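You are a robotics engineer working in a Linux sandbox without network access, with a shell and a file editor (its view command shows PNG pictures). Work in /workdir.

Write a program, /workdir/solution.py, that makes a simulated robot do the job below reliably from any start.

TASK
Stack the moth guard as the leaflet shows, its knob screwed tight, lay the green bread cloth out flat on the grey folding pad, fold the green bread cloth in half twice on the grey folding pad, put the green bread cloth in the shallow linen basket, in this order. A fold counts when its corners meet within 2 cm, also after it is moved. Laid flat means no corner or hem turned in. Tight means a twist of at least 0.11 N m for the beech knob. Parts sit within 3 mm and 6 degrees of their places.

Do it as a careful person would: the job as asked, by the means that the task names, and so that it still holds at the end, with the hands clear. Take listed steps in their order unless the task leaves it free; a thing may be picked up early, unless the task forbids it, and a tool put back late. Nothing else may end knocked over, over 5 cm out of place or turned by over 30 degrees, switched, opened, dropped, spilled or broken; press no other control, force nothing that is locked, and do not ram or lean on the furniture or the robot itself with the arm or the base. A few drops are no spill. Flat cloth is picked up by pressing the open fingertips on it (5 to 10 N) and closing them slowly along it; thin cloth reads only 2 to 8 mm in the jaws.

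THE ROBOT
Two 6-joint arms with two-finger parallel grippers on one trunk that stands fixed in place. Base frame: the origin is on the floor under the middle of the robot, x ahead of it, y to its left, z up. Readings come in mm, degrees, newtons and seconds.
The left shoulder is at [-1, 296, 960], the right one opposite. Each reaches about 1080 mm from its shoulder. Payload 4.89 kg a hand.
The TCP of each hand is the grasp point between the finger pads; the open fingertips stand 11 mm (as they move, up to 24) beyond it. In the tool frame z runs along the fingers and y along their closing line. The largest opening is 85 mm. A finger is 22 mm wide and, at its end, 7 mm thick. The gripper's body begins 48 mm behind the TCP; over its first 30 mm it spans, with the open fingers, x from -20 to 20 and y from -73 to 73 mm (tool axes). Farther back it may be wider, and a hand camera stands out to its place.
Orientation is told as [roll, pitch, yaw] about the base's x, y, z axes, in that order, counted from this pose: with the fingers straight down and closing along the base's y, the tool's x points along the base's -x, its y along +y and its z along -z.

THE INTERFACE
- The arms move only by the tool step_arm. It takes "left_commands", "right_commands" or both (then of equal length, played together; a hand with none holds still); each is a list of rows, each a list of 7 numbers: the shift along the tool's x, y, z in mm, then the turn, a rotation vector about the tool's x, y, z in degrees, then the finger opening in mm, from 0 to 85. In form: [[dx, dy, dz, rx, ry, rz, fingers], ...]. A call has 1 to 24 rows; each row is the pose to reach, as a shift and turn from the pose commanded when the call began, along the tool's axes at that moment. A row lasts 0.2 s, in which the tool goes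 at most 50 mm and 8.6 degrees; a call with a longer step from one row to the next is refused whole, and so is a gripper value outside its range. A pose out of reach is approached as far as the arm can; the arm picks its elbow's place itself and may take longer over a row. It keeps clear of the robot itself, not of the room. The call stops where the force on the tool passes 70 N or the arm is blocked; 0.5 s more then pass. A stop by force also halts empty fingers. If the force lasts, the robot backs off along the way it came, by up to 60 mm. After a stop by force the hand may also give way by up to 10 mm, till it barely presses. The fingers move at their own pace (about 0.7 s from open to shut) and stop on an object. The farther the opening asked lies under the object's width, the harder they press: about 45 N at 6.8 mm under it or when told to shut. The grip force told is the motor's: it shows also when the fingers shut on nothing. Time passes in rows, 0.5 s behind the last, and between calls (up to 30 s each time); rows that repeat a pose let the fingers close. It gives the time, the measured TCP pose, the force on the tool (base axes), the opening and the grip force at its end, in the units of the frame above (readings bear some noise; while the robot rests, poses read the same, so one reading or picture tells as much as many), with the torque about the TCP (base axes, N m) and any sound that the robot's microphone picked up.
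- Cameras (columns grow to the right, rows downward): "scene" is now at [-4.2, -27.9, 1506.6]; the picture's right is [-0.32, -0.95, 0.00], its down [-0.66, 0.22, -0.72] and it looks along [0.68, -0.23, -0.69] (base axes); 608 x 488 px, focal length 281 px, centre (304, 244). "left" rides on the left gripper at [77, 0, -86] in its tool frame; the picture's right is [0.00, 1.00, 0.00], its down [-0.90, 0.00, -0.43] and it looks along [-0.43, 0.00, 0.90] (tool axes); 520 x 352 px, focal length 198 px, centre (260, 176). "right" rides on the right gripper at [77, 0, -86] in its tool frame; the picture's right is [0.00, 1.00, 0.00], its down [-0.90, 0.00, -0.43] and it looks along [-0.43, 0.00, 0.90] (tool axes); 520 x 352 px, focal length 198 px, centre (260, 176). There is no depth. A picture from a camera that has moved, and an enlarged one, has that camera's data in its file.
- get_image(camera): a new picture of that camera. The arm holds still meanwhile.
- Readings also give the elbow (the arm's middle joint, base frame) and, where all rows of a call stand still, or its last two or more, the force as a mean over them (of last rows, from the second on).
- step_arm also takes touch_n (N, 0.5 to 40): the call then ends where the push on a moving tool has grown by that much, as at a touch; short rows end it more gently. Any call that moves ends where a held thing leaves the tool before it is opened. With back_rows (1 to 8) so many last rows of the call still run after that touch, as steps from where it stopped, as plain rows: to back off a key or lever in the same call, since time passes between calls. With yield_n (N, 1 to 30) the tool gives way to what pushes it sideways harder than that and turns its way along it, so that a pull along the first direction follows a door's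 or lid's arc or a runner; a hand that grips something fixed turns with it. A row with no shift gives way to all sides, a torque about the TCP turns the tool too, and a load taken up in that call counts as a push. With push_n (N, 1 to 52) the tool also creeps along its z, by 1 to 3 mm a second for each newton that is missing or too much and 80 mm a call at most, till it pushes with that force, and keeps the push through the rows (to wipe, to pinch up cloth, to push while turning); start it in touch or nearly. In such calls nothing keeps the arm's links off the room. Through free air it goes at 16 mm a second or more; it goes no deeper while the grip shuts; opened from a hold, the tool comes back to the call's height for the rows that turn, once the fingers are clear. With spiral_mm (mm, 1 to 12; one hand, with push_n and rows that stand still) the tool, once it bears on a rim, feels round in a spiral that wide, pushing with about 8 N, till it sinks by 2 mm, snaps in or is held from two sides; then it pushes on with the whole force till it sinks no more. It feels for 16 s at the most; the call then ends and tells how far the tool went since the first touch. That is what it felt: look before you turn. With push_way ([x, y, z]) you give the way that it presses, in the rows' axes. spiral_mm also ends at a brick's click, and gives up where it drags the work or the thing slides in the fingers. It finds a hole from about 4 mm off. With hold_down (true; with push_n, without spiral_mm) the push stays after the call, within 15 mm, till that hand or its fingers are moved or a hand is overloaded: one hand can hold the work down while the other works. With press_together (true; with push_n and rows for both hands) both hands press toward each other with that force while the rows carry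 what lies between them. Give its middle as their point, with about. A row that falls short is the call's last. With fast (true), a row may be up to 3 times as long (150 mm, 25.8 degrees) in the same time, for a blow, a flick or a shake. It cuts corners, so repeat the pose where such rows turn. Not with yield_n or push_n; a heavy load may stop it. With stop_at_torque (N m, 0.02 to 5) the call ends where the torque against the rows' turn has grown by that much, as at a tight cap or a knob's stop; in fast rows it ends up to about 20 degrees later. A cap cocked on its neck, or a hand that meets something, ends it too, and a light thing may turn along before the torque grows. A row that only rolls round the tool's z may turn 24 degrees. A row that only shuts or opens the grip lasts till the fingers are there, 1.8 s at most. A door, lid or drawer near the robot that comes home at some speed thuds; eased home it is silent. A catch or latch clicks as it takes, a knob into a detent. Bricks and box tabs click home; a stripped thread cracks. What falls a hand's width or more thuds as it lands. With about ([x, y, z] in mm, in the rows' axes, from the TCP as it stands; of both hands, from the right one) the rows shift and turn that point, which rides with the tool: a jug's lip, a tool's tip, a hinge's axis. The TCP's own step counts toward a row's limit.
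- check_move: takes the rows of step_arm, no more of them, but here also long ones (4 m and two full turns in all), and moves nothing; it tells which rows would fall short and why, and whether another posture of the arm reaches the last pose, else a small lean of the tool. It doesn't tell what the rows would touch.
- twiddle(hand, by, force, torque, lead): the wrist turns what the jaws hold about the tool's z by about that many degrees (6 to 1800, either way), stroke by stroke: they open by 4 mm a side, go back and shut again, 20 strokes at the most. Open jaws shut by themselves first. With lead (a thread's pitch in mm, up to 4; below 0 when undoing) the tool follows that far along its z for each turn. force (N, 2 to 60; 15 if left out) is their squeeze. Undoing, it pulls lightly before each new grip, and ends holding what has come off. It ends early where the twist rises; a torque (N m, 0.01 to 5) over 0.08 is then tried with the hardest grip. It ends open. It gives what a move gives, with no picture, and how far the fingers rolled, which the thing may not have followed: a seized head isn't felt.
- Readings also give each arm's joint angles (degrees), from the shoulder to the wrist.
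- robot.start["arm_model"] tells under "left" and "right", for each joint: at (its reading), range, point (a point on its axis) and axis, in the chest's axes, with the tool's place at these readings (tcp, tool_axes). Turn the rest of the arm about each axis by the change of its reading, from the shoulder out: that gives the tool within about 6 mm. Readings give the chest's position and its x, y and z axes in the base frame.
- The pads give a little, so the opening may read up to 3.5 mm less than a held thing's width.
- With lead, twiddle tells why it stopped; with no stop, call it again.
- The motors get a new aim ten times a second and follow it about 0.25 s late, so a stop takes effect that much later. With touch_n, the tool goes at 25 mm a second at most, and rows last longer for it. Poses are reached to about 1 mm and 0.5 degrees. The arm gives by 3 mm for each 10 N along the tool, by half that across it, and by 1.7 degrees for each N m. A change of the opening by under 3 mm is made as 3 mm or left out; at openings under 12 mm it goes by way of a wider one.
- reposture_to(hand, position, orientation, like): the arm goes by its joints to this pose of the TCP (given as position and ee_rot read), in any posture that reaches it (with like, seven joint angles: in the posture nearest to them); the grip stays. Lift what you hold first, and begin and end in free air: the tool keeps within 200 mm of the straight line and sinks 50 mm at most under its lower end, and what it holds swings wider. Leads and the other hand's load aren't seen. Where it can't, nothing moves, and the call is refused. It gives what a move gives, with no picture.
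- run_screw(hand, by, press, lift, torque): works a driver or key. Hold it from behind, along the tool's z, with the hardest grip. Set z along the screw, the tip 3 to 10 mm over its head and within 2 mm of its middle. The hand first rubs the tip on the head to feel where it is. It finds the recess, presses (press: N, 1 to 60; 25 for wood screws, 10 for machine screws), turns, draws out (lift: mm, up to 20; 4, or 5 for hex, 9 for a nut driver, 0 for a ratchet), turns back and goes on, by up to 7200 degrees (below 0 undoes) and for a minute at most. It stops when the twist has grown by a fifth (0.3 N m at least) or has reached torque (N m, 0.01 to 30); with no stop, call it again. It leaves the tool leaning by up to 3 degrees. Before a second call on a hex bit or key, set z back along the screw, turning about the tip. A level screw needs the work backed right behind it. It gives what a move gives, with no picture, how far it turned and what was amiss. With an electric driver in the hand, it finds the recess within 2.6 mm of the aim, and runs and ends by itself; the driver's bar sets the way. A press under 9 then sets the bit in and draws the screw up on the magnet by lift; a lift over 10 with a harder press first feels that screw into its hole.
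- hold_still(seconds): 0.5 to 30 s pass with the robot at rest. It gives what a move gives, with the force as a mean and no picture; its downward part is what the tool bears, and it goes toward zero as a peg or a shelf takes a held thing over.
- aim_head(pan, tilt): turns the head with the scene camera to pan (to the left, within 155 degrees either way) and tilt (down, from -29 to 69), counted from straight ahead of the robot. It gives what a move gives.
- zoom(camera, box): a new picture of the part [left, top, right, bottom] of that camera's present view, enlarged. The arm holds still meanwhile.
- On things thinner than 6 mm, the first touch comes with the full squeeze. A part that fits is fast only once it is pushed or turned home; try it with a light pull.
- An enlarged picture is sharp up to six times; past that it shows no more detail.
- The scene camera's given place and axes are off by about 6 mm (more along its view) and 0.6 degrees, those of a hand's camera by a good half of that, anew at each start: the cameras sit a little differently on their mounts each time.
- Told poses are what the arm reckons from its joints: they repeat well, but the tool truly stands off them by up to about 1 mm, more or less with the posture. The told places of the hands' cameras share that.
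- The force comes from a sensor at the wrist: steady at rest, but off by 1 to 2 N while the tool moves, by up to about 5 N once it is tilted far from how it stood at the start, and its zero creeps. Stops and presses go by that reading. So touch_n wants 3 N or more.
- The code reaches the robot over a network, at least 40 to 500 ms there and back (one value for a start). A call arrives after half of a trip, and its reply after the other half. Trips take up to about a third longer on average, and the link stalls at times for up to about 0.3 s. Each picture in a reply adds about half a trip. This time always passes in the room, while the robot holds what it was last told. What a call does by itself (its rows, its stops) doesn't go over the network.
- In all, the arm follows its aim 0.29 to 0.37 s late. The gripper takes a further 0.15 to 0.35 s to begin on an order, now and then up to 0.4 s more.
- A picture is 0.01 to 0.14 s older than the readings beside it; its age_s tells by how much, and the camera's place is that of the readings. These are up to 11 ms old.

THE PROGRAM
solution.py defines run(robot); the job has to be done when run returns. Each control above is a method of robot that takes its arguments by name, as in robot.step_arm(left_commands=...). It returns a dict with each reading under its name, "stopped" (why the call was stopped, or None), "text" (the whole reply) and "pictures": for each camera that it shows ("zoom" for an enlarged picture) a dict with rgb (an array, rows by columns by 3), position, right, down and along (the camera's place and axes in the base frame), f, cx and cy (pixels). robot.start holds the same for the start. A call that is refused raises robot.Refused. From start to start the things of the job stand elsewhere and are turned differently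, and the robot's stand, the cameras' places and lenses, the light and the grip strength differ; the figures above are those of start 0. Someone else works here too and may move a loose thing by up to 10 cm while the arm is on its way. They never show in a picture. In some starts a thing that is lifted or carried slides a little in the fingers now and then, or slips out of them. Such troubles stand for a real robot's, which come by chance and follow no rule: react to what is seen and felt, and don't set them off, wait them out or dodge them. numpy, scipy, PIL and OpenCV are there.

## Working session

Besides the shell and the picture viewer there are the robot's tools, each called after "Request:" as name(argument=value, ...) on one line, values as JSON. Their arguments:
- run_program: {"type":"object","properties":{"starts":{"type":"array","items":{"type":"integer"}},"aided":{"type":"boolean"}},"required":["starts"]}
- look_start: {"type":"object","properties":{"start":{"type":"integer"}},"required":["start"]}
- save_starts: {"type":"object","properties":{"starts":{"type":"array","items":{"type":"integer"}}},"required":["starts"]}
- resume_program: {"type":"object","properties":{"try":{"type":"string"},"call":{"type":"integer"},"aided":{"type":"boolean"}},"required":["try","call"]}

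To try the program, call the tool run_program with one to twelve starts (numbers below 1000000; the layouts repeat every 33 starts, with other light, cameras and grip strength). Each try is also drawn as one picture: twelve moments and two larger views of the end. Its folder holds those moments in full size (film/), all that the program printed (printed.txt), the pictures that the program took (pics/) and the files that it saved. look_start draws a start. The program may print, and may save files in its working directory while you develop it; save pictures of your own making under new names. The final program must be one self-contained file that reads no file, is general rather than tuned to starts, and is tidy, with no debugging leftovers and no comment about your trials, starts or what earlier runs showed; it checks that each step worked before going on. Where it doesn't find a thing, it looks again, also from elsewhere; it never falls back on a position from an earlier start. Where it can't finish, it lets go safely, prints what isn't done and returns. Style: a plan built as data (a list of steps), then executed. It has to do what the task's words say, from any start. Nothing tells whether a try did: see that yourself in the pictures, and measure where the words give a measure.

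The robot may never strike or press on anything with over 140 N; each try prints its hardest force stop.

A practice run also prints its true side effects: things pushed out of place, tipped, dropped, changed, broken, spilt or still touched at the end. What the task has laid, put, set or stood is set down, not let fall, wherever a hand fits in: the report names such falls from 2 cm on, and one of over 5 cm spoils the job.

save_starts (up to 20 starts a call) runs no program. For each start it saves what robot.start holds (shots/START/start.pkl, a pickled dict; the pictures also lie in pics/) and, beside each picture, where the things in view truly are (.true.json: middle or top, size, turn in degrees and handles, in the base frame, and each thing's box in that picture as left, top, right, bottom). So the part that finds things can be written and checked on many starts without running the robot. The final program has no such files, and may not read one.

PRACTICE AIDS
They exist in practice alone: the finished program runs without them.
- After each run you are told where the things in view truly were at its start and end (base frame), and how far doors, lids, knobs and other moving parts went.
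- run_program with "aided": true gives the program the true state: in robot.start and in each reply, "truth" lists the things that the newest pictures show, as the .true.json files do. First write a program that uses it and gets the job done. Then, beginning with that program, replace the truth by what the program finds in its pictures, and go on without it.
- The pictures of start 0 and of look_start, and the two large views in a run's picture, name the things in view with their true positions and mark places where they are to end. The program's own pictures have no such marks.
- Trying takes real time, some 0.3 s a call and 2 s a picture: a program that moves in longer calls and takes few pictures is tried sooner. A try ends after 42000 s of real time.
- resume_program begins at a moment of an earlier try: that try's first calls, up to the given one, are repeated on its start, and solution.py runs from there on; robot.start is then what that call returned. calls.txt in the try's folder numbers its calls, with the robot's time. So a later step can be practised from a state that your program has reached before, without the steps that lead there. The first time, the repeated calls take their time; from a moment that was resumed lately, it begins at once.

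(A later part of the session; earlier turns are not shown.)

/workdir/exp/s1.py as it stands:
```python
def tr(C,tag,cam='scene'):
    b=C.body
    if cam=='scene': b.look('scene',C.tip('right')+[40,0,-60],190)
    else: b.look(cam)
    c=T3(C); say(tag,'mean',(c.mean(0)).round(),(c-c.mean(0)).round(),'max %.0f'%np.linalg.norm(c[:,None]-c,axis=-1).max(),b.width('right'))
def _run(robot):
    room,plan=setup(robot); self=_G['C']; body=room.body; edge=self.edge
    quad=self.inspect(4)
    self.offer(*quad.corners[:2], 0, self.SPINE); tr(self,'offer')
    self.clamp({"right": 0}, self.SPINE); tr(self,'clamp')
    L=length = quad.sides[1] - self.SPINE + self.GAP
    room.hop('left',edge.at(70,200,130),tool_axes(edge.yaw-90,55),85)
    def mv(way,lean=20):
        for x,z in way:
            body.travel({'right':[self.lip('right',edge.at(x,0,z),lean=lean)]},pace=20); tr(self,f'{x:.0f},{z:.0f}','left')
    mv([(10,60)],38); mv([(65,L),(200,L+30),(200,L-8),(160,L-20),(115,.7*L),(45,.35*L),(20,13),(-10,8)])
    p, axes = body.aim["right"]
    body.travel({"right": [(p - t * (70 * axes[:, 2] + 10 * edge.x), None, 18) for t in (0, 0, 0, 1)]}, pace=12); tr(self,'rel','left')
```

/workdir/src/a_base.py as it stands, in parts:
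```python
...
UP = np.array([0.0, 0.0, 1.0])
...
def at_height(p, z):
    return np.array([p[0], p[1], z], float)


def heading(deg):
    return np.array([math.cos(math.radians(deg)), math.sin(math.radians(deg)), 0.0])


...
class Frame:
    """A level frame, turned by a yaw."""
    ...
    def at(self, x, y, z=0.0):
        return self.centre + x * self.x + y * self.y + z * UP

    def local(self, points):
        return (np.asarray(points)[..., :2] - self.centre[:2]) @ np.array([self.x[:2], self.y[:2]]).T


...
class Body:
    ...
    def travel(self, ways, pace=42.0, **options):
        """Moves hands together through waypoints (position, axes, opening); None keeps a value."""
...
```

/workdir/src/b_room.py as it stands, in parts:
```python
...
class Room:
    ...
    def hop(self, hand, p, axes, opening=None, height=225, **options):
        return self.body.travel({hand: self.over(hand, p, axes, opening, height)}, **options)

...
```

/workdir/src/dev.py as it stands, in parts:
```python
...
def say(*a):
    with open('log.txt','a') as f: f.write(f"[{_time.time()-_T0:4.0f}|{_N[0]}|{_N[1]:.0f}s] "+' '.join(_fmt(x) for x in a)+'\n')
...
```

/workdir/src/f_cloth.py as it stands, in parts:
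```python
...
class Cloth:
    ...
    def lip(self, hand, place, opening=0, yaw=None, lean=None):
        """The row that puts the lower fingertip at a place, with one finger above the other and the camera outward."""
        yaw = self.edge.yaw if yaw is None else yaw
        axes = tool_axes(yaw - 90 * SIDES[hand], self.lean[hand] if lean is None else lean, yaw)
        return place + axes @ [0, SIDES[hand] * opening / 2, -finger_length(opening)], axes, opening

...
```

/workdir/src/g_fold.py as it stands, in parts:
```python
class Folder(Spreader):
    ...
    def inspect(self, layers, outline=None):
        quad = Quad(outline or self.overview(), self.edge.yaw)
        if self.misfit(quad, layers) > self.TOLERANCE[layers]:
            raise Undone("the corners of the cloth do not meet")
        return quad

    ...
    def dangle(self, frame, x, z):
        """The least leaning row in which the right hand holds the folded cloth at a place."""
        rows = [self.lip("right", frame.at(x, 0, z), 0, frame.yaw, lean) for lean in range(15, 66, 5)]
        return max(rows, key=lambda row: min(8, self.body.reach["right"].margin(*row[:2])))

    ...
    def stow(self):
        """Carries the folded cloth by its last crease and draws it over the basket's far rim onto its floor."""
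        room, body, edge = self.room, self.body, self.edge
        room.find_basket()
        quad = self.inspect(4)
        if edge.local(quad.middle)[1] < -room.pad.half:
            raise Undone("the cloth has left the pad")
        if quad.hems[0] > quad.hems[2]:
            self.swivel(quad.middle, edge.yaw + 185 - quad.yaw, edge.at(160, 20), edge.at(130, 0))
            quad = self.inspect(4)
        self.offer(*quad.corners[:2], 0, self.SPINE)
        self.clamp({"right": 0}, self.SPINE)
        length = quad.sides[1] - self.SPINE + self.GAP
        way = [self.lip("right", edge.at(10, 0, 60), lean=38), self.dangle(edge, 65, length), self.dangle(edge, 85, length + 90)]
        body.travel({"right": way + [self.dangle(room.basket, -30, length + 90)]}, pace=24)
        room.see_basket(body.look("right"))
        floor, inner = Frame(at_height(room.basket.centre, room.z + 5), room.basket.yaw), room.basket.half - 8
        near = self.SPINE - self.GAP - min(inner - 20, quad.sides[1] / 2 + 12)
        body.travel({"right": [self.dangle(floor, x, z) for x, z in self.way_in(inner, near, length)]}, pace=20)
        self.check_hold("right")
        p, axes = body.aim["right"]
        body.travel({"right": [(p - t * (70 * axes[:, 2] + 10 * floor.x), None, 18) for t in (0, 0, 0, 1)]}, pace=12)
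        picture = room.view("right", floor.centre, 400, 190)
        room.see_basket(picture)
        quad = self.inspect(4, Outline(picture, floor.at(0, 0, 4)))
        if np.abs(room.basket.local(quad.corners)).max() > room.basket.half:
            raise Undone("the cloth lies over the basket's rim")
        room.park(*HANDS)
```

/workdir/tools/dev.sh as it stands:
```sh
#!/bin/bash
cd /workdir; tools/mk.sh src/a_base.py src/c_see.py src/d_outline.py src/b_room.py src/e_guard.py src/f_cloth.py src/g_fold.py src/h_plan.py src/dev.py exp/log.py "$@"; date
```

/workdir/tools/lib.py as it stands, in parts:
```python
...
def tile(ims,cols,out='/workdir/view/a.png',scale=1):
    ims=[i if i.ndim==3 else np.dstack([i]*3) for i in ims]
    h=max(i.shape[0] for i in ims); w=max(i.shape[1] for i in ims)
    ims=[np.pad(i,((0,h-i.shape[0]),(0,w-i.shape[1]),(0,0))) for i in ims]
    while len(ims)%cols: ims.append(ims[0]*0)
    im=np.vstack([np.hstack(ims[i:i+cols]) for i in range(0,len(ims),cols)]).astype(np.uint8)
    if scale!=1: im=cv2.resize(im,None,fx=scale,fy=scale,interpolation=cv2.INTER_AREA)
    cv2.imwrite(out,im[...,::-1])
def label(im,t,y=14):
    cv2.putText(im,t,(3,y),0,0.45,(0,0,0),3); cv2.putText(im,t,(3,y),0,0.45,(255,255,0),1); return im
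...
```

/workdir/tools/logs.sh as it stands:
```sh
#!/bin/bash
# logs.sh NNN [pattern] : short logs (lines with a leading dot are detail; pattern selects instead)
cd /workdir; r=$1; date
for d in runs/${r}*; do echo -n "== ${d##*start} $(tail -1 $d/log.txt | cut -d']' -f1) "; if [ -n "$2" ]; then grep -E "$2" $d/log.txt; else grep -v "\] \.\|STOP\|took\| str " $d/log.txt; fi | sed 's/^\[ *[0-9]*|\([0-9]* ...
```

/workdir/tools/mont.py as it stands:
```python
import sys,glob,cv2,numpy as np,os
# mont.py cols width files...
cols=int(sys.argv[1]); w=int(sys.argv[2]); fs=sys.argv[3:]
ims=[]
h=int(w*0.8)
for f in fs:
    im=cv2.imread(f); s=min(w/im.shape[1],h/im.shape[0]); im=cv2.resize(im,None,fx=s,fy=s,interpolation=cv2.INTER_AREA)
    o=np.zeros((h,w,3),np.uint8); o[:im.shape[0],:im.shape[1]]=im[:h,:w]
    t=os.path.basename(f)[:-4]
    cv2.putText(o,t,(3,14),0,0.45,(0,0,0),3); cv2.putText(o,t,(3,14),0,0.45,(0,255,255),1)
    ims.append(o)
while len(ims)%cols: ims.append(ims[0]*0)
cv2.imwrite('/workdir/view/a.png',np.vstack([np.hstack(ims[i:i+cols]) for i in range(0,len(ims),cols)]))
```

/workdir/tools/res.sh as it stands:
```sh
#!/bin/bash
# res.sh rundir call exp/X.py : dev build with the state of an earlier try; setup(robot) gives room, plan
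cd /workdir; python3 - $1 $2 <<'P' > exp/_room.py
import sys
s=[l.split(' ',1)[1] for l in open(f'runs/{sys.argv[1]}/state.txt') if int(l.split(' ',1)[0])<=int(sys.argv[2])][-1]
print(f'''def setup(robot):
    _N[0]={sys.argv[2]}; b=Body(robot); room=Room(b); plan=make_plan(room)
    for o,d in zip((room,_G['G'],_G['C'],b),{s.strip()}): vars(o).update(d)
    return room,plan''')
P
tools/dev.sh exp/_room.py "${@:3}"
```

```bash
cd /workdir; grep -E "mean" runs/035_start1035/log.txt | cut -d'|' -f2- ; python3 - <<'E'
import sys; sys.path.insert(0,'/workdir/tools')
from lib import *
fs=sorted(glob.glob('runs/035_start1035/p*_l.png'))
tile([label(np.ascontiguousarray(cv2.imread(f)[:260,110:410,::-1]),f[-9:-6]) for f in fs],5)
E
```

```text
278|521s] offer mean [154,89,3] [[3,-5,2],[-4,2,2],[-0,3,-2],[1,0,-1]] max 9 85.30
281|529s] clamp mean [148,89,3] [[3,-5,2],[-4,2,2],[-1,2,-2],[1,1,-1]] max 9 5.00
284|535s] 10,60 mean [136,90,3] [[3,-4,2],[-3,2,2],[-1,2,-2],[1,0,-1]] max 9 4.70
286|537s] 65,163 mean [43,66,4] [[13,4,-3],[11,6,6],[-15,0,1],[-9,-10,-3]] max 28 4.70
288|539s] 200,193 mean [178,64,33] [[10,0,-4],[7,3,6],[-14,1,2],[-3,-5,-4]] max 25 4.70
290|541s] 200,155 mean [180,66,1] [[8,1,0],[12,3,0],[-15,3,0],[-5,-7,0]] max 26 4.70
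292|542s] 160,143 mean [181,74,1] [[16,7,0],[16,10,0],[-25,-2,0],[-7,-15,0]] max 43 4.70
294|544s] 115,114 mean [182,81,1] [[21,7,-0],[19,10,1],[-32,2,-0],[-7,-19,-0]] max 54 4.70
296|545s] 45,57 mean [155,85,1] [[18,2,-0],[13,5,1],[-30,8,-0],[-2,-15,-0]] max 48 4.70
298|547s] 20,13 mean [153,84,1] [[18,1,-0],[14,5,1],[-30,8,-0],[-2,-15,-0]] max 49 4.70
300|548s] -10,8 mean [124,83,1] [[18,0,-0],[13,5,1],[-29,9,-0],[-2,-15,-0]] max 48 4.70
302|552s] rel mean [118,85,1] [[17,2,-0],[13,5,1],[-27,7,-0],[-2,-14,-0]] max 45 17.60
```

View /workdir/view/a.png

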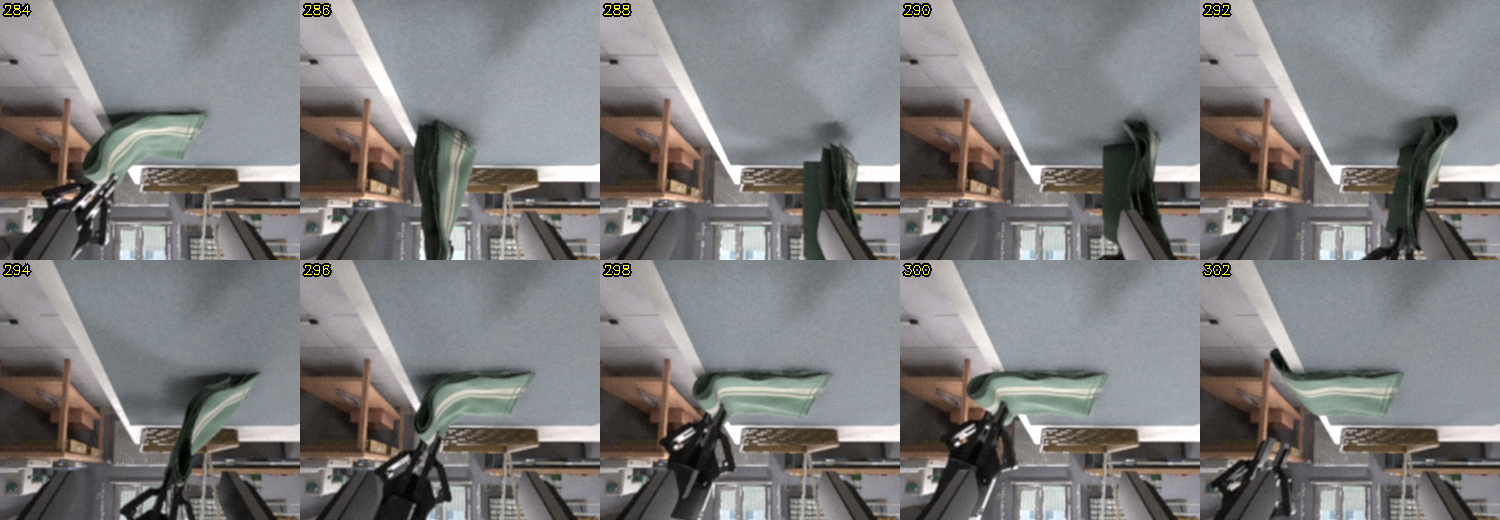

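```bash
cd /workdir; tail -12 runs/031_start12/log.txt | cut -c1-200; W=90 tools/logs.sh 032 "FOLD 4|true [0-9]|basket:|LEFT" | cut -c1-900;  W=90 tools/logs.sh 033 "CARRY|true [0-9]|basket:" | cut -c1-600
```

```text
[ 146|26|306s] half [[1,-54,146],[-2,-54,150],[-184,-48,0],[-201,-30,8]] [2.9,2.9]
[ 170|30|310s] down [[-186,-39,24],[-189,-37,30],[-187,-49,0],[-205,-30,10]] [2.9,2.9]
[ 180|34|313s] open [[-194,-40,6],[-197,-39,6],[-187,-49,0],[-205,-31,6]] [29.5,30]
[ 191|39|324s] SWEEP
[ 191|40|324s] FOLD2 open 0.27 [[-194,-40,6],[-197,-39,6],[-187,-49,0],[-205,-31,6]]
[ 214|45|333s] offered [[-257,-87,2],[-260,-87,2],[-249,-96,-2],[-267,-78,-0]] [85.2,85.2]
[ 233|50|341s] clamped [[-264,-87,8],[-268,-85,12],[-258,-94,0],[-273,-77,14]] [85.2,6]
[ 255|53|345s] hang [[-182,-75,268],[-174,-80,268],[-209,-51,244],[-194,-55,268]] [85.2,4.3]
[ 292|56|353s] lay [[-43,-436,158],[-42,-438,160],[-48,-429,134],[-47,-428,162]] [85.2,4.3]
[ 304|58|354s] lay [[-125,-441,116],[-122,-444,116],[-137,-436,94],[-129,-431,120]] [85.2,4.3]
[ 318|60|356s] lay [[-171,-447,36],[-168,-448,34],[-173,-454,18],[-172,-440,44]] [85.2,4.3]
[ 340|64|364s] basket [[-182,-451,10],[-176,-453,12],[-174,-457,6],[-193,-441,12]] [85.2,85.2]
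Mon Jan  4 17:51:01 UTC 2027
== 330 [5403|708|1546s 211 LEFT ['screw kn']
== 332 [3354|546|1082s 211 LEFT []|546 LEFT ['lay clot']
== 334 [5400|715|1642s 194 LEFT ['screw kn']|363 FOLD 4 est 22 [193,179,185,184] sk6 bl7 rg5|363 true 35 [[6,-16],[-4,18],[1,5],[-3,-7]]|369 FOLD 4 est 22 [193,179,185,184] sk7 bl7 rg4|369 true 35 [[6,-16],[-4,18],[1,5],[-3,-7]]|383 FOLD 4 est 1178 [407,513,410,723] sk2 bl86 rg168|383 true 124 [[11,-53],[-5,-17],[-10,-1],[4,71]]|383 ## corners of cloth do not meet.
== 335 [1920|254|566s 86 LEFT ['stack part 3']|233 FOLD 4 est 24 [185,188,188,182] sk8 bl6 rg5|233 true 33 [[-6,12],[-4,3],[-5,-4],[16,-11]]|239 FOLD 4 est 24 [185,187,188,181] sk9 bl7 rg5|239 true 33 [[-6,12],[-4,3],[-5,-4],[16,-11]]|253 FOLD 4 est 30 [167,178,191,179] sk2 bl6 rg10|253 true 67 [[-22,1],[-6,-16],[-5,-20],[33,35]]|254 LEFT []
== 343 [3451|463|1061s 238 LEFT []|442 FOLD 4 est 17 [183,188,187,174] sk11 bl8 rg5|442 true 27 [[6,-2],[-13,10],[-5,-5],[11,-3]]|448 FOLD 4 est 17 [183,188,187,174] sk11 bl8 rg5|448 true 27 [[6,-2],[-13,10],[-5,-5],[11,-3]]|462 FOLD 4 est 25 [171,182,192,178] sk4 bl9 rg7|462 true 36 [[-8,-6],[-10,1],[-0,-14],[18,18]]|463 LEFT []
== 346 [2965|434|943s 211 LEFT []|434 LEFT ['lay clot']
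== 354 [5404|614|1472s 222 LEFT []
== 358 [4229|495|1242s 214 LEFT []|474 FOLD 4 est 11 [184,183,185,184] sk2 bl5 rg4|474 true 20 [[-4,10],[10,-0],[-2,-7],[-3,-3]]|480 FOLD 4 est 11 [184,183,185,184] sk2 bl4 rg4|480 true 20 [[-4,10],[10,-0],[-2,-7],[-3,-3]]|494 FOLD 4 est 18 [179,180,186,170] sk10 bl13 rg12|494 true 44 [[-18,20],[-5,3],[12,-13],[11,-10]]|495 LEFT []
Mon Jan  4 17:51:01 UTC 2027
== 420 [3306|328|691s 172 true 17 [[-8,-0],[-5,-4],[8,-1],[6,5]]|178 CARRY A|187 true 16 [[8,1],[4,5],[-7,-0],[-5,-6]]|200 ## a hand did not reach its place.|211 true 67 [[9,0],[32,-13],[-28,15],[-13,-3]]|211 ## corners of cloth do not meet.
== 421 [3311|390|779s 226 true 20 [[5,-4],[-3,-7],[-4,2],[2,9]]|232 CARRY B|240 true 19 [[4,4],[6,-2],[-1,-4],[-10,1]]|253 ## a hand did not reach its place.|264 true 80 [[-32,7],[47,-4],[1,-12],[-16,9]]|264 ## corners of cloth do not meet.
== 422 [2611|280|552s 
== 423 [3311|285|721s 
== 424 [3303|400|818s 373 true 21 [[-4,-4],[-4,-9],[9,-0],[-1,12]]|379 CARRY B|387 true 20 [[4,-4],[8,-4],[1,8],[-12,0]]|390 ## edge of cloth is not where it should be.|397 true 20 [[4,-4],[8,-4],[1,8],[-12,0]]|397 CARRY B
== 425 [3310|362|743s 195 true 20 [[1,7],[-6,0],[-8,-3],[12,-5]]|201 CARRY K|221 ## a hand did not reach its place.|232 true 47 [[-11,1],[10,5],[20,10],[-19,-16]]|232 ## corners of cloth do not meet.
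== 426 [3304|294|730s 
== 427 [3304|358|831s 194 true 14 [[6,-3],[-4,-6],[-6,3],[4,6]]|200 CARRY B|208 true 14 [[3,5],[6,-3],[-3,-7],[-6,4]]|211 ## edge of cloth is not where it should be.|218 true 14 [[3,5],[6,-3],[-3,-7],[-6,4]]|218 CARRY B|226 true 14 [[-5,3],[2,6],[6,-3],[-4,-6]]|237 ## a hand did not reach its place.|248 true 49 [[-23,3],[26,6],[7,-5],[-10,-5]]|248 ## corners of cloth do not meet.
== 428 [3309|311|657s 
== 429 [3310|382|843s 
== 430 [3304|369|790s 
== 431 [3300|301|698s 
```

```bash
cd /workdir && python3 - <<'E'
s=open('exp/s1.py').read()
s=s[:s.index("    room.hop('left'")].replace("    quad=self.inspect(4)\n","    quad=self.inspect(4); V=int(_os.getcwd().split('/')[-1][:3])-36; say('V',V)\n")+'''    floor, inner = Frame(at_height(room.basket.centre, room.z + 5), room.basket.yaw), room.basket.half - 8
    near = self.SPINE - self.GAP - min(inner - 20, quad.sides[1] / 2 + 12); say('inner',inner,near,edge.local(floor.centre))
    def mv(fr,way,lean=None):
        for x,z in way:
            body.travel({'right':[self.dangle(fr,x,z) if lean is None else self.lip('right',fr.at(x,0,z),0,fr.yaw,lean)]},pace=20); tr(self,f'{x:.0f},{z:.0f}')
    if V in(0,2):
        body.travel({'right':[self.lip("right", edge.at(10, 0, 60), lean=38), self.dangle(edge, 65, length), self.dangle(edge, 85, length + 90),self.dangle(floor,inner+60,L+70)]},pace=24); tr(self,'hang')
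        mv(floor,[(inner+60,L+5),(inner+10,L-20),(inner-25,100)] if V==0 else [(inner+45,L+5),(inner-20,L-12),(inner-70,100)])
        mv(floor,[(inner-80,55),(inner-130,28)],45); mv(floor,[(near+15,16),(near,12)],28)
    else:
        pivot=edge.at(L,0); r=L-8
        for a0 in (0,45):
            body.travel({'right':[self.lip('right',pivot-r*heading(edge.yaw+a)+20*UP,0,edge.yaw+1.1*a,42) for a in range(a0,a0+46,15)]},pace=16); tr(self,'turn')
        fr=Frame(floor.centre,floor.yaw+90); floor=fr
        mv(fr,[(inner+60,50),(inner+25,90),(inner-25,90),(inner-80,50),(inner-130,28)],42); mv(fr,[(near+15,16),(near,12)],28)
    p, axes = body.aim["right"]
    body.travel({"right": [(p - t * (70 * axes[:, 2] + 10 * floor.x), None, 18) for t in (0, 0, 0, 1)]}, pace=12); tr(self,'rel')
'''
open('exp/s2.py','w').write(s)
E
tools/res.sh 034_start1035 268 exp/s2.py
```

```text
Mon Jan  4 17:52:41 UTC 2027
```

Request:
resume_program(try="034_start1035", call=268, aided=true)

```text
start 1035: the program ran to its end; ended at 552 s after 35 calls; force stops 0; side effects: none; picture: runs/036_start1035/film.png
truly, at the start (base frame, mm): moth guard foot middle [800.0, 90.0, 821.0], turned 15.0 degrees; cedar ring middle [627.0, 226.0, 758.0], turned -84.0 degrees; lavender capsule middle [785.0, 207.0, 762.0], turned -174.0 degrees; cedar ring middle [634.0, 146.0, 758.0], turned -84.0 degrees; lavender capsule middle [860.0, 249.0, 762.0], turned -84.0 degrees; cedar ring middle [706.0, 234.0, 758.0], turned -84.0 degrees; lavender capsule middle [897.0, 163.0, 762.0], turned -91.0 degrees; cedar ring middle [597.0, 65.0, 755.0], turned -109.0 degrees; beech knob middle [887.0, 79.0, 763.0], turned 101.0 degrees; green bread cloth middle [745.0, -182.0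, 772.0], its own corners [[836.0, -133.0, 749.0], [761.0, -247.0, 744.0], [649.0, -241.0, 744.0], [786.0, -118.0, 767.0]], 20% lying open; grey folding pad top [826.0, -188.0, 743.0], turned -84.0 degrees; basket top [805.0, -564.0, 748.0], turned -88.0 degrees; moth guard board middle [751.0, 157.0, 747.0], turned -84.0 degrees
truly, at the end (base frame, mm): moth guard foot middle [800.0, 90.0, 821.0], turned 15.0 degrees; cedar ring middle [627.0, 226.0, 758.0], turned -84.0 degrees; lavender capsule middle [785.0, 207.0, 762.0], turned -174.0 degrees; cedar ring middle [634.0, 146.0, 758.0], turned -84.0 degrees; lavender capsule middle [860.0, 249.0, 762.0], turned -84.0 degrees; cedar ring middle [706.0, 234.0, 758.0], turned -84.0 degrees; lavender capsule middle [897.0, 163.0, 762.0], turned -91.0 degrees; cedar ring middle [597.0, 65.0, 755.0], turned -109.0 degrees; beech knob middle [887.0, 79.0, 763.0], turned 101.0 degrees; green bread cloth middle [774.0, -564.0, 752.0], its own corners [[860.0, -475.0, 754.0], [784.0, -479.0, 767.0], [856.0, -473.0, 749.0], [861.0, -477.0, 750.0]], 26% lying open; grey folding pad top [826.0, -188.0, 743.0], turned -84.0 degrees; basket top [793.0, -564.0, 748.0], turned -88.0 degrees; shallow linen basket middle [793.0, -564.0, 767.0], turned -88.0 degrees
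```

Request:
resume_program(try="034_start1035", call=268, aided=true)

```text
start 1035: the program ran to its end; ended at 534 s after 19 calls; force stops 0; side effects: lc cloth is still touched; picture: runs/037_start1035/film.png
truly, at the start (base frame, mm): moth guard foot middle [800.0, 90.0, 821.0], turned 15.0 degrees; cedar ring middle [627.0, 226.0, 758.0], turned -84.0 degrees; lavender capsule middle [785.0, 207.0, 762.0], turned -174.0 degrees; cedar ring middle [634.0, 146.0, 758.0], turned -84.0 degrees; lavender capsule middle [860.0, 249.0, 762.0], turned -84.0 degrees; cedar ring middle [706.0, 234.0, 758.0], turned -84.0 degrees; lavender capsule middle [897.0, 163.0, 762.0], turned -91.0 degrees; cedar ring middle [597.0, 65.0, 755.0], turned -109.0 degrees; beech knob middle [887.0, 79.0, 763.0], turned 101.0 degrees; green bread cloth middle [745.0, -182.0, 772.0], its own corners [[836.0, -133.0, 749.0], [761.0, -247.0, 744.0], [649.0, -241.0, 744.0], [786.0, -118.0, 767.0]], 20% lying open; grey folding pad top [826.0, -188.0, 743.0], turned -84.0 degrees; basket top [805.0, -564.0, 748.0], turned -88.0 degrees; moth guard board middle [751.0, 157.0, 747.0], turned -84.0 degrees
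truly, at the end (base frame, mm): moth guard foot middle [800.0, 90.0, 821.0], turned 15.0 degrees; cedar ring middle [627.0, 226.0, 758.0], turned -84.0 degrees; lavender capsule middle [785.0, 207.0, 762.0], turned -174.0 degrees; cedar ring middle [634.0, 146.0, 758.0], turned -84.0 degrees; lavender capsule middle [860.0, 249.0, 762.0], turned -84.0 degrees; cedar ring middle [706.0, 234.0, 758.0], turned -84.0 degrees; lavender capsule middle [897.0, 163.0, 762.0], turned -91.0 degrees; cedar ring middle [597.0, 65.0, 755.0], turned -109.0 degrees; beech knob middle [887.0, 79.0, 763.0], turned 101.0 degrees; green bread cloth middle [699.0, -272.0, 751.0], its own corners [[658.0, -161.0, 747.0], [650.0, -164.0, 748.0], [650.0, -162.0, 744.0], [653.0, -161.0, 745.0]], 25% lying open; grey folding pad top [826.0, -188.0, 743.0], turned -84.0 degrees; shallow linen basket middle [805.0, -564.0, 767.0], turned -88.0 degrees
```

```bash
cd /workdir; for r in 036 037; do grep -E "mean|V |inner|CRASH|Error" runs/${r}_start1035/log.txt | cut -d'|' -f2- ; done; python3 tools/mont.py 7 215 $(ls runs/036_start1035/p*_sz.png | tail -n +3) $(ls runs/037_start1035/p*_sz.png | tail -n +3)
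```

```text
272|513s] V 0
278|521s] offer mean [155,88,3] [[3,-5,2],[-3,2,2],[-1,3,-2],[1,0,-1]] max 9 85.30
281|529s] clamp mean [147,88,3] [[3,-5,2],[-4,2,2],[-0,3,-2],[1,0,-1]] max 9 5.00
281|529s] inner 130.00 -81.83 [175.8,-369.9]
284|537s] hang mean [345,-318,78] [[10,0,-3],[9,5,6],[-14,-1,0],[-5,-5,-3]] max 25 4.70
286|539s] 190,167 mean [352,-311,14] [[9,-0,-3],[7,3,6],[-9,3,1],[-8,-6,-3]] max 19 4.70
288|540s] 140,142 mean [337,-303,2] [[13,3,-0],[10,8,2],[-12,-2,-0],[-11,-10,-0]] max 28 4.70
290|542s] 105,100 mean [344,-307,1] [[16,6,0],[25,7,0],[-24,3,0],[-17,-15,0]] max 49 4.70
292|544s] 50,55 mean [336,-299,4] [[11,3,-2],[5,6,8],[-10,-1,-3],[-6,-8,-3]] max 21 4.70
294|545s] 0,28 mean [298,-285,22] [[18,0,4],[-53,0,2],[17,2,-6],[18,-3,1]] max 71 4.70
296|547s] -67,16 mean [243,-287,12] [[20,-1,-1],[-57,4,12],[16,1,-6],[20,-4,-5]] max 79 4.70
298|548s] -82,12 mean [227,-286,12] [[20,-1,-1],[-56,3,12],[17,2,-6],[20,-4,-5]] max 79 4.70
300|552s] rel mean [220,-285,12] [[20,-1,-1],[-56,3,12],[16,1,-6],[21,-3,-5]] max 79 17.60
272|513s] V 1
278|521s] offer mean [154,89,3] [[3,-4,2],[-4,2,2],[-1,2,-2],[1,0,-1]] max 9 85.30
281|529s] clamp mean [148,88,3] [[3,-5,2],[-4,2,2],[-1,2,-2],[1,1,-1]] max 9 5.00
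281|529s] inner 130.00 -81.83 [175.8,-369.9]
283|532s] turn mean [75,59,3] [[6,-0,1],[-3,-1,2],[-2,0,-2],[-0,1,-1]] max 9 4.70
284|534s] CRASH Traceback (most recent call last):
```

View /workdir/view/a.png

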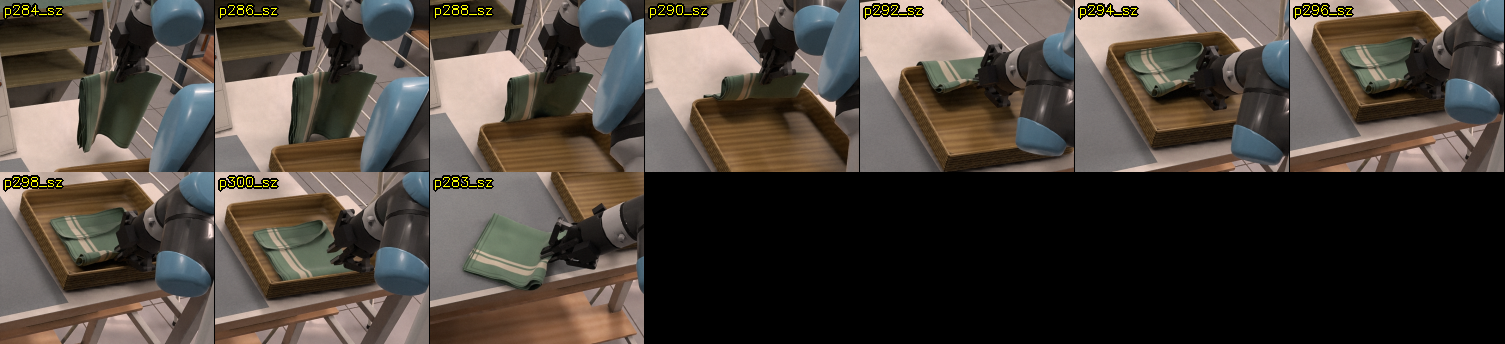

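```bash
cd /workdir && grep -A12 CRASH runs/037_start1035/log.txt | tail -2 | cut -c1-200; grep SHORT runs/037_start1035/log.txt | cut -c1-200; python3 - <<'E'
s=open('exp/s2.py').read()
s=s[:s.index("    if V in(0,2)")]+'''    rim=inner+4; r=L-(38,38,28)[V-2]
    body.travel({'right':[self.lip("right", edge.at(10, 0, 60), lean=38), self.dangle(edge, 65, length), self.dangle(edge, 85, length + 90),self.dangle(floor,inner+50,L+70)]},pace=24); tr(self,'hang')
    arc=[(rim-r*math.cos(math.radians(a)),42+r*math.sin(math.radians(a))) for a in(80,55,30,8)]
    mv(floor,[(inner+50,42+r)]+arc[:2]); mv(floor,arc[2:],42)
    if V==3: mv(floor,[(rim-r+8,16)],42)
    body.travel({'right':[self.lip('right',floor.at(rim-L-12,0,(55,20,55)[V-2]),0,floor.yaw,36)]},pace=6); tr(self,'off')
    mv(floor,[(near,12)],28)
'''+s[s.index('    p, axes = body.aim["right"]'):]
open('exp/s2.py','w').write(s)
E
tools/res.sh 034_start1035 268 exp/s2.py
```

```text
<run_path>.Miss: a hand did not reach its place

[  79|284|534s] SHORT right hand out of reach, appro row 3 (row 3: joint 6 at its end (1 is at the shoulder); short by 3.0 mm and 1.0 degrees)
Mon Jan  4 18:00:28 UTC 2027
```

Request:
resume_program(try="034_start1035", call=268, aided=true)

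```text
start 1035: the program ran to its end; ended at 554 s after 35 calls; force stops 0; side effects: none; picture: runs/038_start1035/film.png
truly, at the start (base frame, mm): moth guard foot middle [800.0, 90.0, 821.0], turned 15.0 degrees; cedar ring middle [627.0, 226.0, 758.0], turned -84.0 degrees; lavender capsule middle [785.0, 207.0, 762.0], turned -174.0 degrees; cedar ring middle [634.0, 146.0, 758.0], turned -84.0 degrees; lavender capsule middle [860.0, 249.0, 762.0], turned -84.0 degrees; cedar ring middle [706.0, 234.0, 758.0], turned -84.0 degrees; lavender capsule middle [897.0, 163.0, 762.0], turned -91.0 degrees; cedar ring middle [597.0, 65.0, 755.0], turned -109.0 degrees; beech knob middle [887.0, 79.0, 763.0], turned 101.0 degrees; green bread cloth middle [745.0, -182.0, 772.0], its own corners [[836.0, -133.0, 749.0], [761.0, -247.0, 744.0], [649.0, -241.0, 744.0], [786.0, -118.0, 767.0]], 20% lying open; grey folding pad top [826.0, -188.0, 743.0], turned -84.0 degrees; basket top [805.0, -564.0, 748.0], turned -88.0 degrees; moth guard board middle [751.0, 157.0, 747.0], turned -84.0 degrees
truly, at the end (base frame, mm): moth guard foot middle [800.0, 90.0, 821.0], turned 15.0 degrees; cedar ring middle [627.0, 226.0, 758.0], turned -84.0 degrees; lavender capsule middle [785.0, 207.0, 762.0], turned -174.0 degrees; cedar ring middle [634.0, 146.0, 758.0], turned -84.0 degrees; lavender capsule middle [860.0, 249.0, 762.0], turned -84.0 degrees; cedar ring middle [706.0, 234.0, 758.0], turned -84.0 degrees; lavender capsule middle [897.0, 163.0, 762.0], turned -91.0 degrees; cedar ring middle [597.0, 65.0, 755.0], turned -109.0 degrees; beech knob middle [887.0, 79.0, 763.0], turned 101.0 degrees; green bread cloth middle [777.0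, -565.0, 752.0], its own corners [[863.0, -478.0, 751.0], [856.0, -475.0, 753.0], [855.0, -473.0, 749.0], [861.0, -478.0, 750.0]], 26% lying open; grey folding pad top [826.0, -188.0, 743.0], turned -84.0 degrees; basket top [793.0, -565.0, 748.0], turned -88.0 degrees; shallow linen basket middle [793.0, -565.0, 767.0], turned -88.0 degrees
```

Request:
resume_program(try="034_start1035", call=268, aided=true)

```text
start 1035: the program ran to its end; ended at 554 s after 37 calls; force stops 0; side effects: none; picture: runs/039_start1035/film.png
truly, at the start (base frame, mm): moth guard foot middle [800.0, 90.0, 821.0], turned 15.0 degrees; cedar ring middle [627.0, 226.0, 758.0], turned -84.0 degrees; lavender capsule middle [785.0, 207.0, 762.0], turned -174.0 degrees; cedar ring middle [634.0, 146.0, 758.0], turned -84.0 degrees; lavender capsule middle [860.0, 249.0, 762.0], turned -84.0 degrees; cedar ring middle [706.0, 234.0, 758.0], turned -84.0 degrees; lavender capsule middle [897.0, 163.0, 762.0], turned -91.0 degrees; cedar ring middle [597.0, 65.0, 755.0], turned -109.0 degrees; beech knob middle [887.0, 79.0, 763.0], turned 101.0 degrees; green bread cloth middle [745.0, -182.0, 772.0], its own corners [[836.0, -133.0, 749.0], [761.0, -247.0, 744.0], [649.0, -241.0, 744.0], [786.0, -118.0, 767.0]], 20% lying open; grey folding pad top [826.0, -188.0, 743.0], turned -84.0 degrees; basket top [805.0, -564.0, 748.0], turned -88.0 degrees; moth guard board middle [751.0, 157.0, 747.0], turned -84.0 degrees
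truly, at the end (base frame, mm): moth guard foot middle [800.0, 90.0, 821.0], turned 15.0 degrees; cedar ring middle [627.0, 226.0, 758.0], turned -84.0 degrees; lavender capsule middle [785.0, 207.0, 762.0], turned -174.0 degrees; cedar ring middle [634.0, 146.0, 758.0], turned -84.0 degrees; lavender capsule middle [860.0, 249.0, 762.0], turned -84.0 degrees; cedar ring middle [706.0, 234.0, 758.0], turned -84.0 degrees; lavender capsule middle [897.0, 163.0, 762.0], turned -91.0 degrees; cedar ring middle [597.0, 65.0, 755.0], turned -109.0 degrees; beech knob middle [887.0, 79.0, 763.0], turned 101.0 degrees; green bread cloth middle [776.0, -567.0, 752.0], its own corners [[861.0, -481.0, 751.0], [857.0, -479.0, 753.0], [853.0, -475.0, 749.0], [860.0, -481.0, 750.0]], 26% lying open; grey folding pad top [826.0, -188.0, 743.0], turned -84.0 degrees; basket top [792.0, -565.0, 748.0], turned -88.0 degrees; shallow linen basket middle [792.0, -565.0, 767.0], turned -88.0 degrees
```

```bash
cd /workdir; for r in 038 039; do grep -E "mean|V |CRASH|Error" runs/${r}_start1035/log.txt | tail -n +4| cut -d'|' -f2- ; done; python3 tools/mont.py 6 215 $(ls runs/038_start1035/p*_sz.png | tail -n 6) $(ls runs/039_start1035/p*_sz.png | tail -n 6)
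```

```text
284|537s] hang mean [334,-315,77] [[9,1,-4],[9,4,6],[-10,1,1],[-7,-6,-3]] max 21 4.70
286|539s] 180,167 mean [343,-311,11] [[8,-0,-3],[7,3,6],[-8,2,1],[-8,-5,-3]] max 19 4.70
288|541s] 112,165 mean [332,-295,20] [[3,-2,-3],[2,2,6],[-2,3,1],[-3,-3,-4]] max 12 4.70
290|542s] 63,144 mean [339,-291,35] [[6,-3,0],[-1,3,6],[-4,3,-2],[-1,-3,-6]] max 13 4.70
292|544s] 26,104 mean [285,-284,8] [[4,-2,1],[-2,1,2],[-4,3,-2],[2,-2,-1]] max 10 4.70
294|545s] 11,59 mean [287,-284,8] [[4,-1,1],[-2,1,2],[-4,2,-2],[2,-2,-1]] max 10 4.70
296|548s] off mean [269,-286,8] [[4,-2,1],[-2,1,2],[-4,3,-2],[2,-2,-1]] max 11 4.70
298|549s] -82,12 mean [247,-287,8] [[4,-2,1],[-3,1,2],[-3,3,-2],[2,-2,-1]] max 10 4.70
300|554s] rel mean [239,-286,8] [[4,-2,0],[-3,1,2],[-3,3,-2],[2,-2,-1]] max 10 18.00
284|537s] hang mean [337,-313,76] [[9,1,-3],[9,4,6],[-11,1,1],[-7,-6,-3]] max 21 4.70
286|539s] 180,167 mean [342,-312,10] [[8,-0,-4],[9,4,6],[-10,3,1],[-7,-6,-3]] max 21 4.70
288|541s] 112,165 mean [331,-298,21] [[4,-2,-2],[1,3,6],[-2,3,2],[-3,-4,-4]] max 13 4.70
290|542s] 62,144 mean [339,-292,35] [[6,-3,0],[-0,3,6],[-3,3,-0],[-2,-4,-6]] max 13 4.70
292|544s] 26,104 mean [285,-286,8] [[4,-1,1],[-1,0,2],[-5,3,-2],[2,-2,-1]] max 11 4.70
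294|545s] 11,59 mean [288,-286,8] [[4,-1,1],[-1,0,2],[-5,4,-2],[3,-2,-1]] max 10 4.70
296|547s] 17,16 mean [289,-286,9] [[4,-1,2],[-1,0,2],[-5,4,-2],[2,-2,-2]] max 11 4.70
298|550s] off mean [283,-293,8] [[4,-2,1],[-1,0,2],[-5,4,-2],[3,-2,-1]] max 11 4.70
300|551s] -82,12 mean [244,-290,8] [[4,-2,1],[-1,0,2],[-5,4,-2],[2,-2,-1]] max 11 4.70
302|554s] rel mean [237,-289,8] [[3,-2,0],[-1,0,2],[-4,4,-2],[2,-2,-1]] max 10 18.00
```

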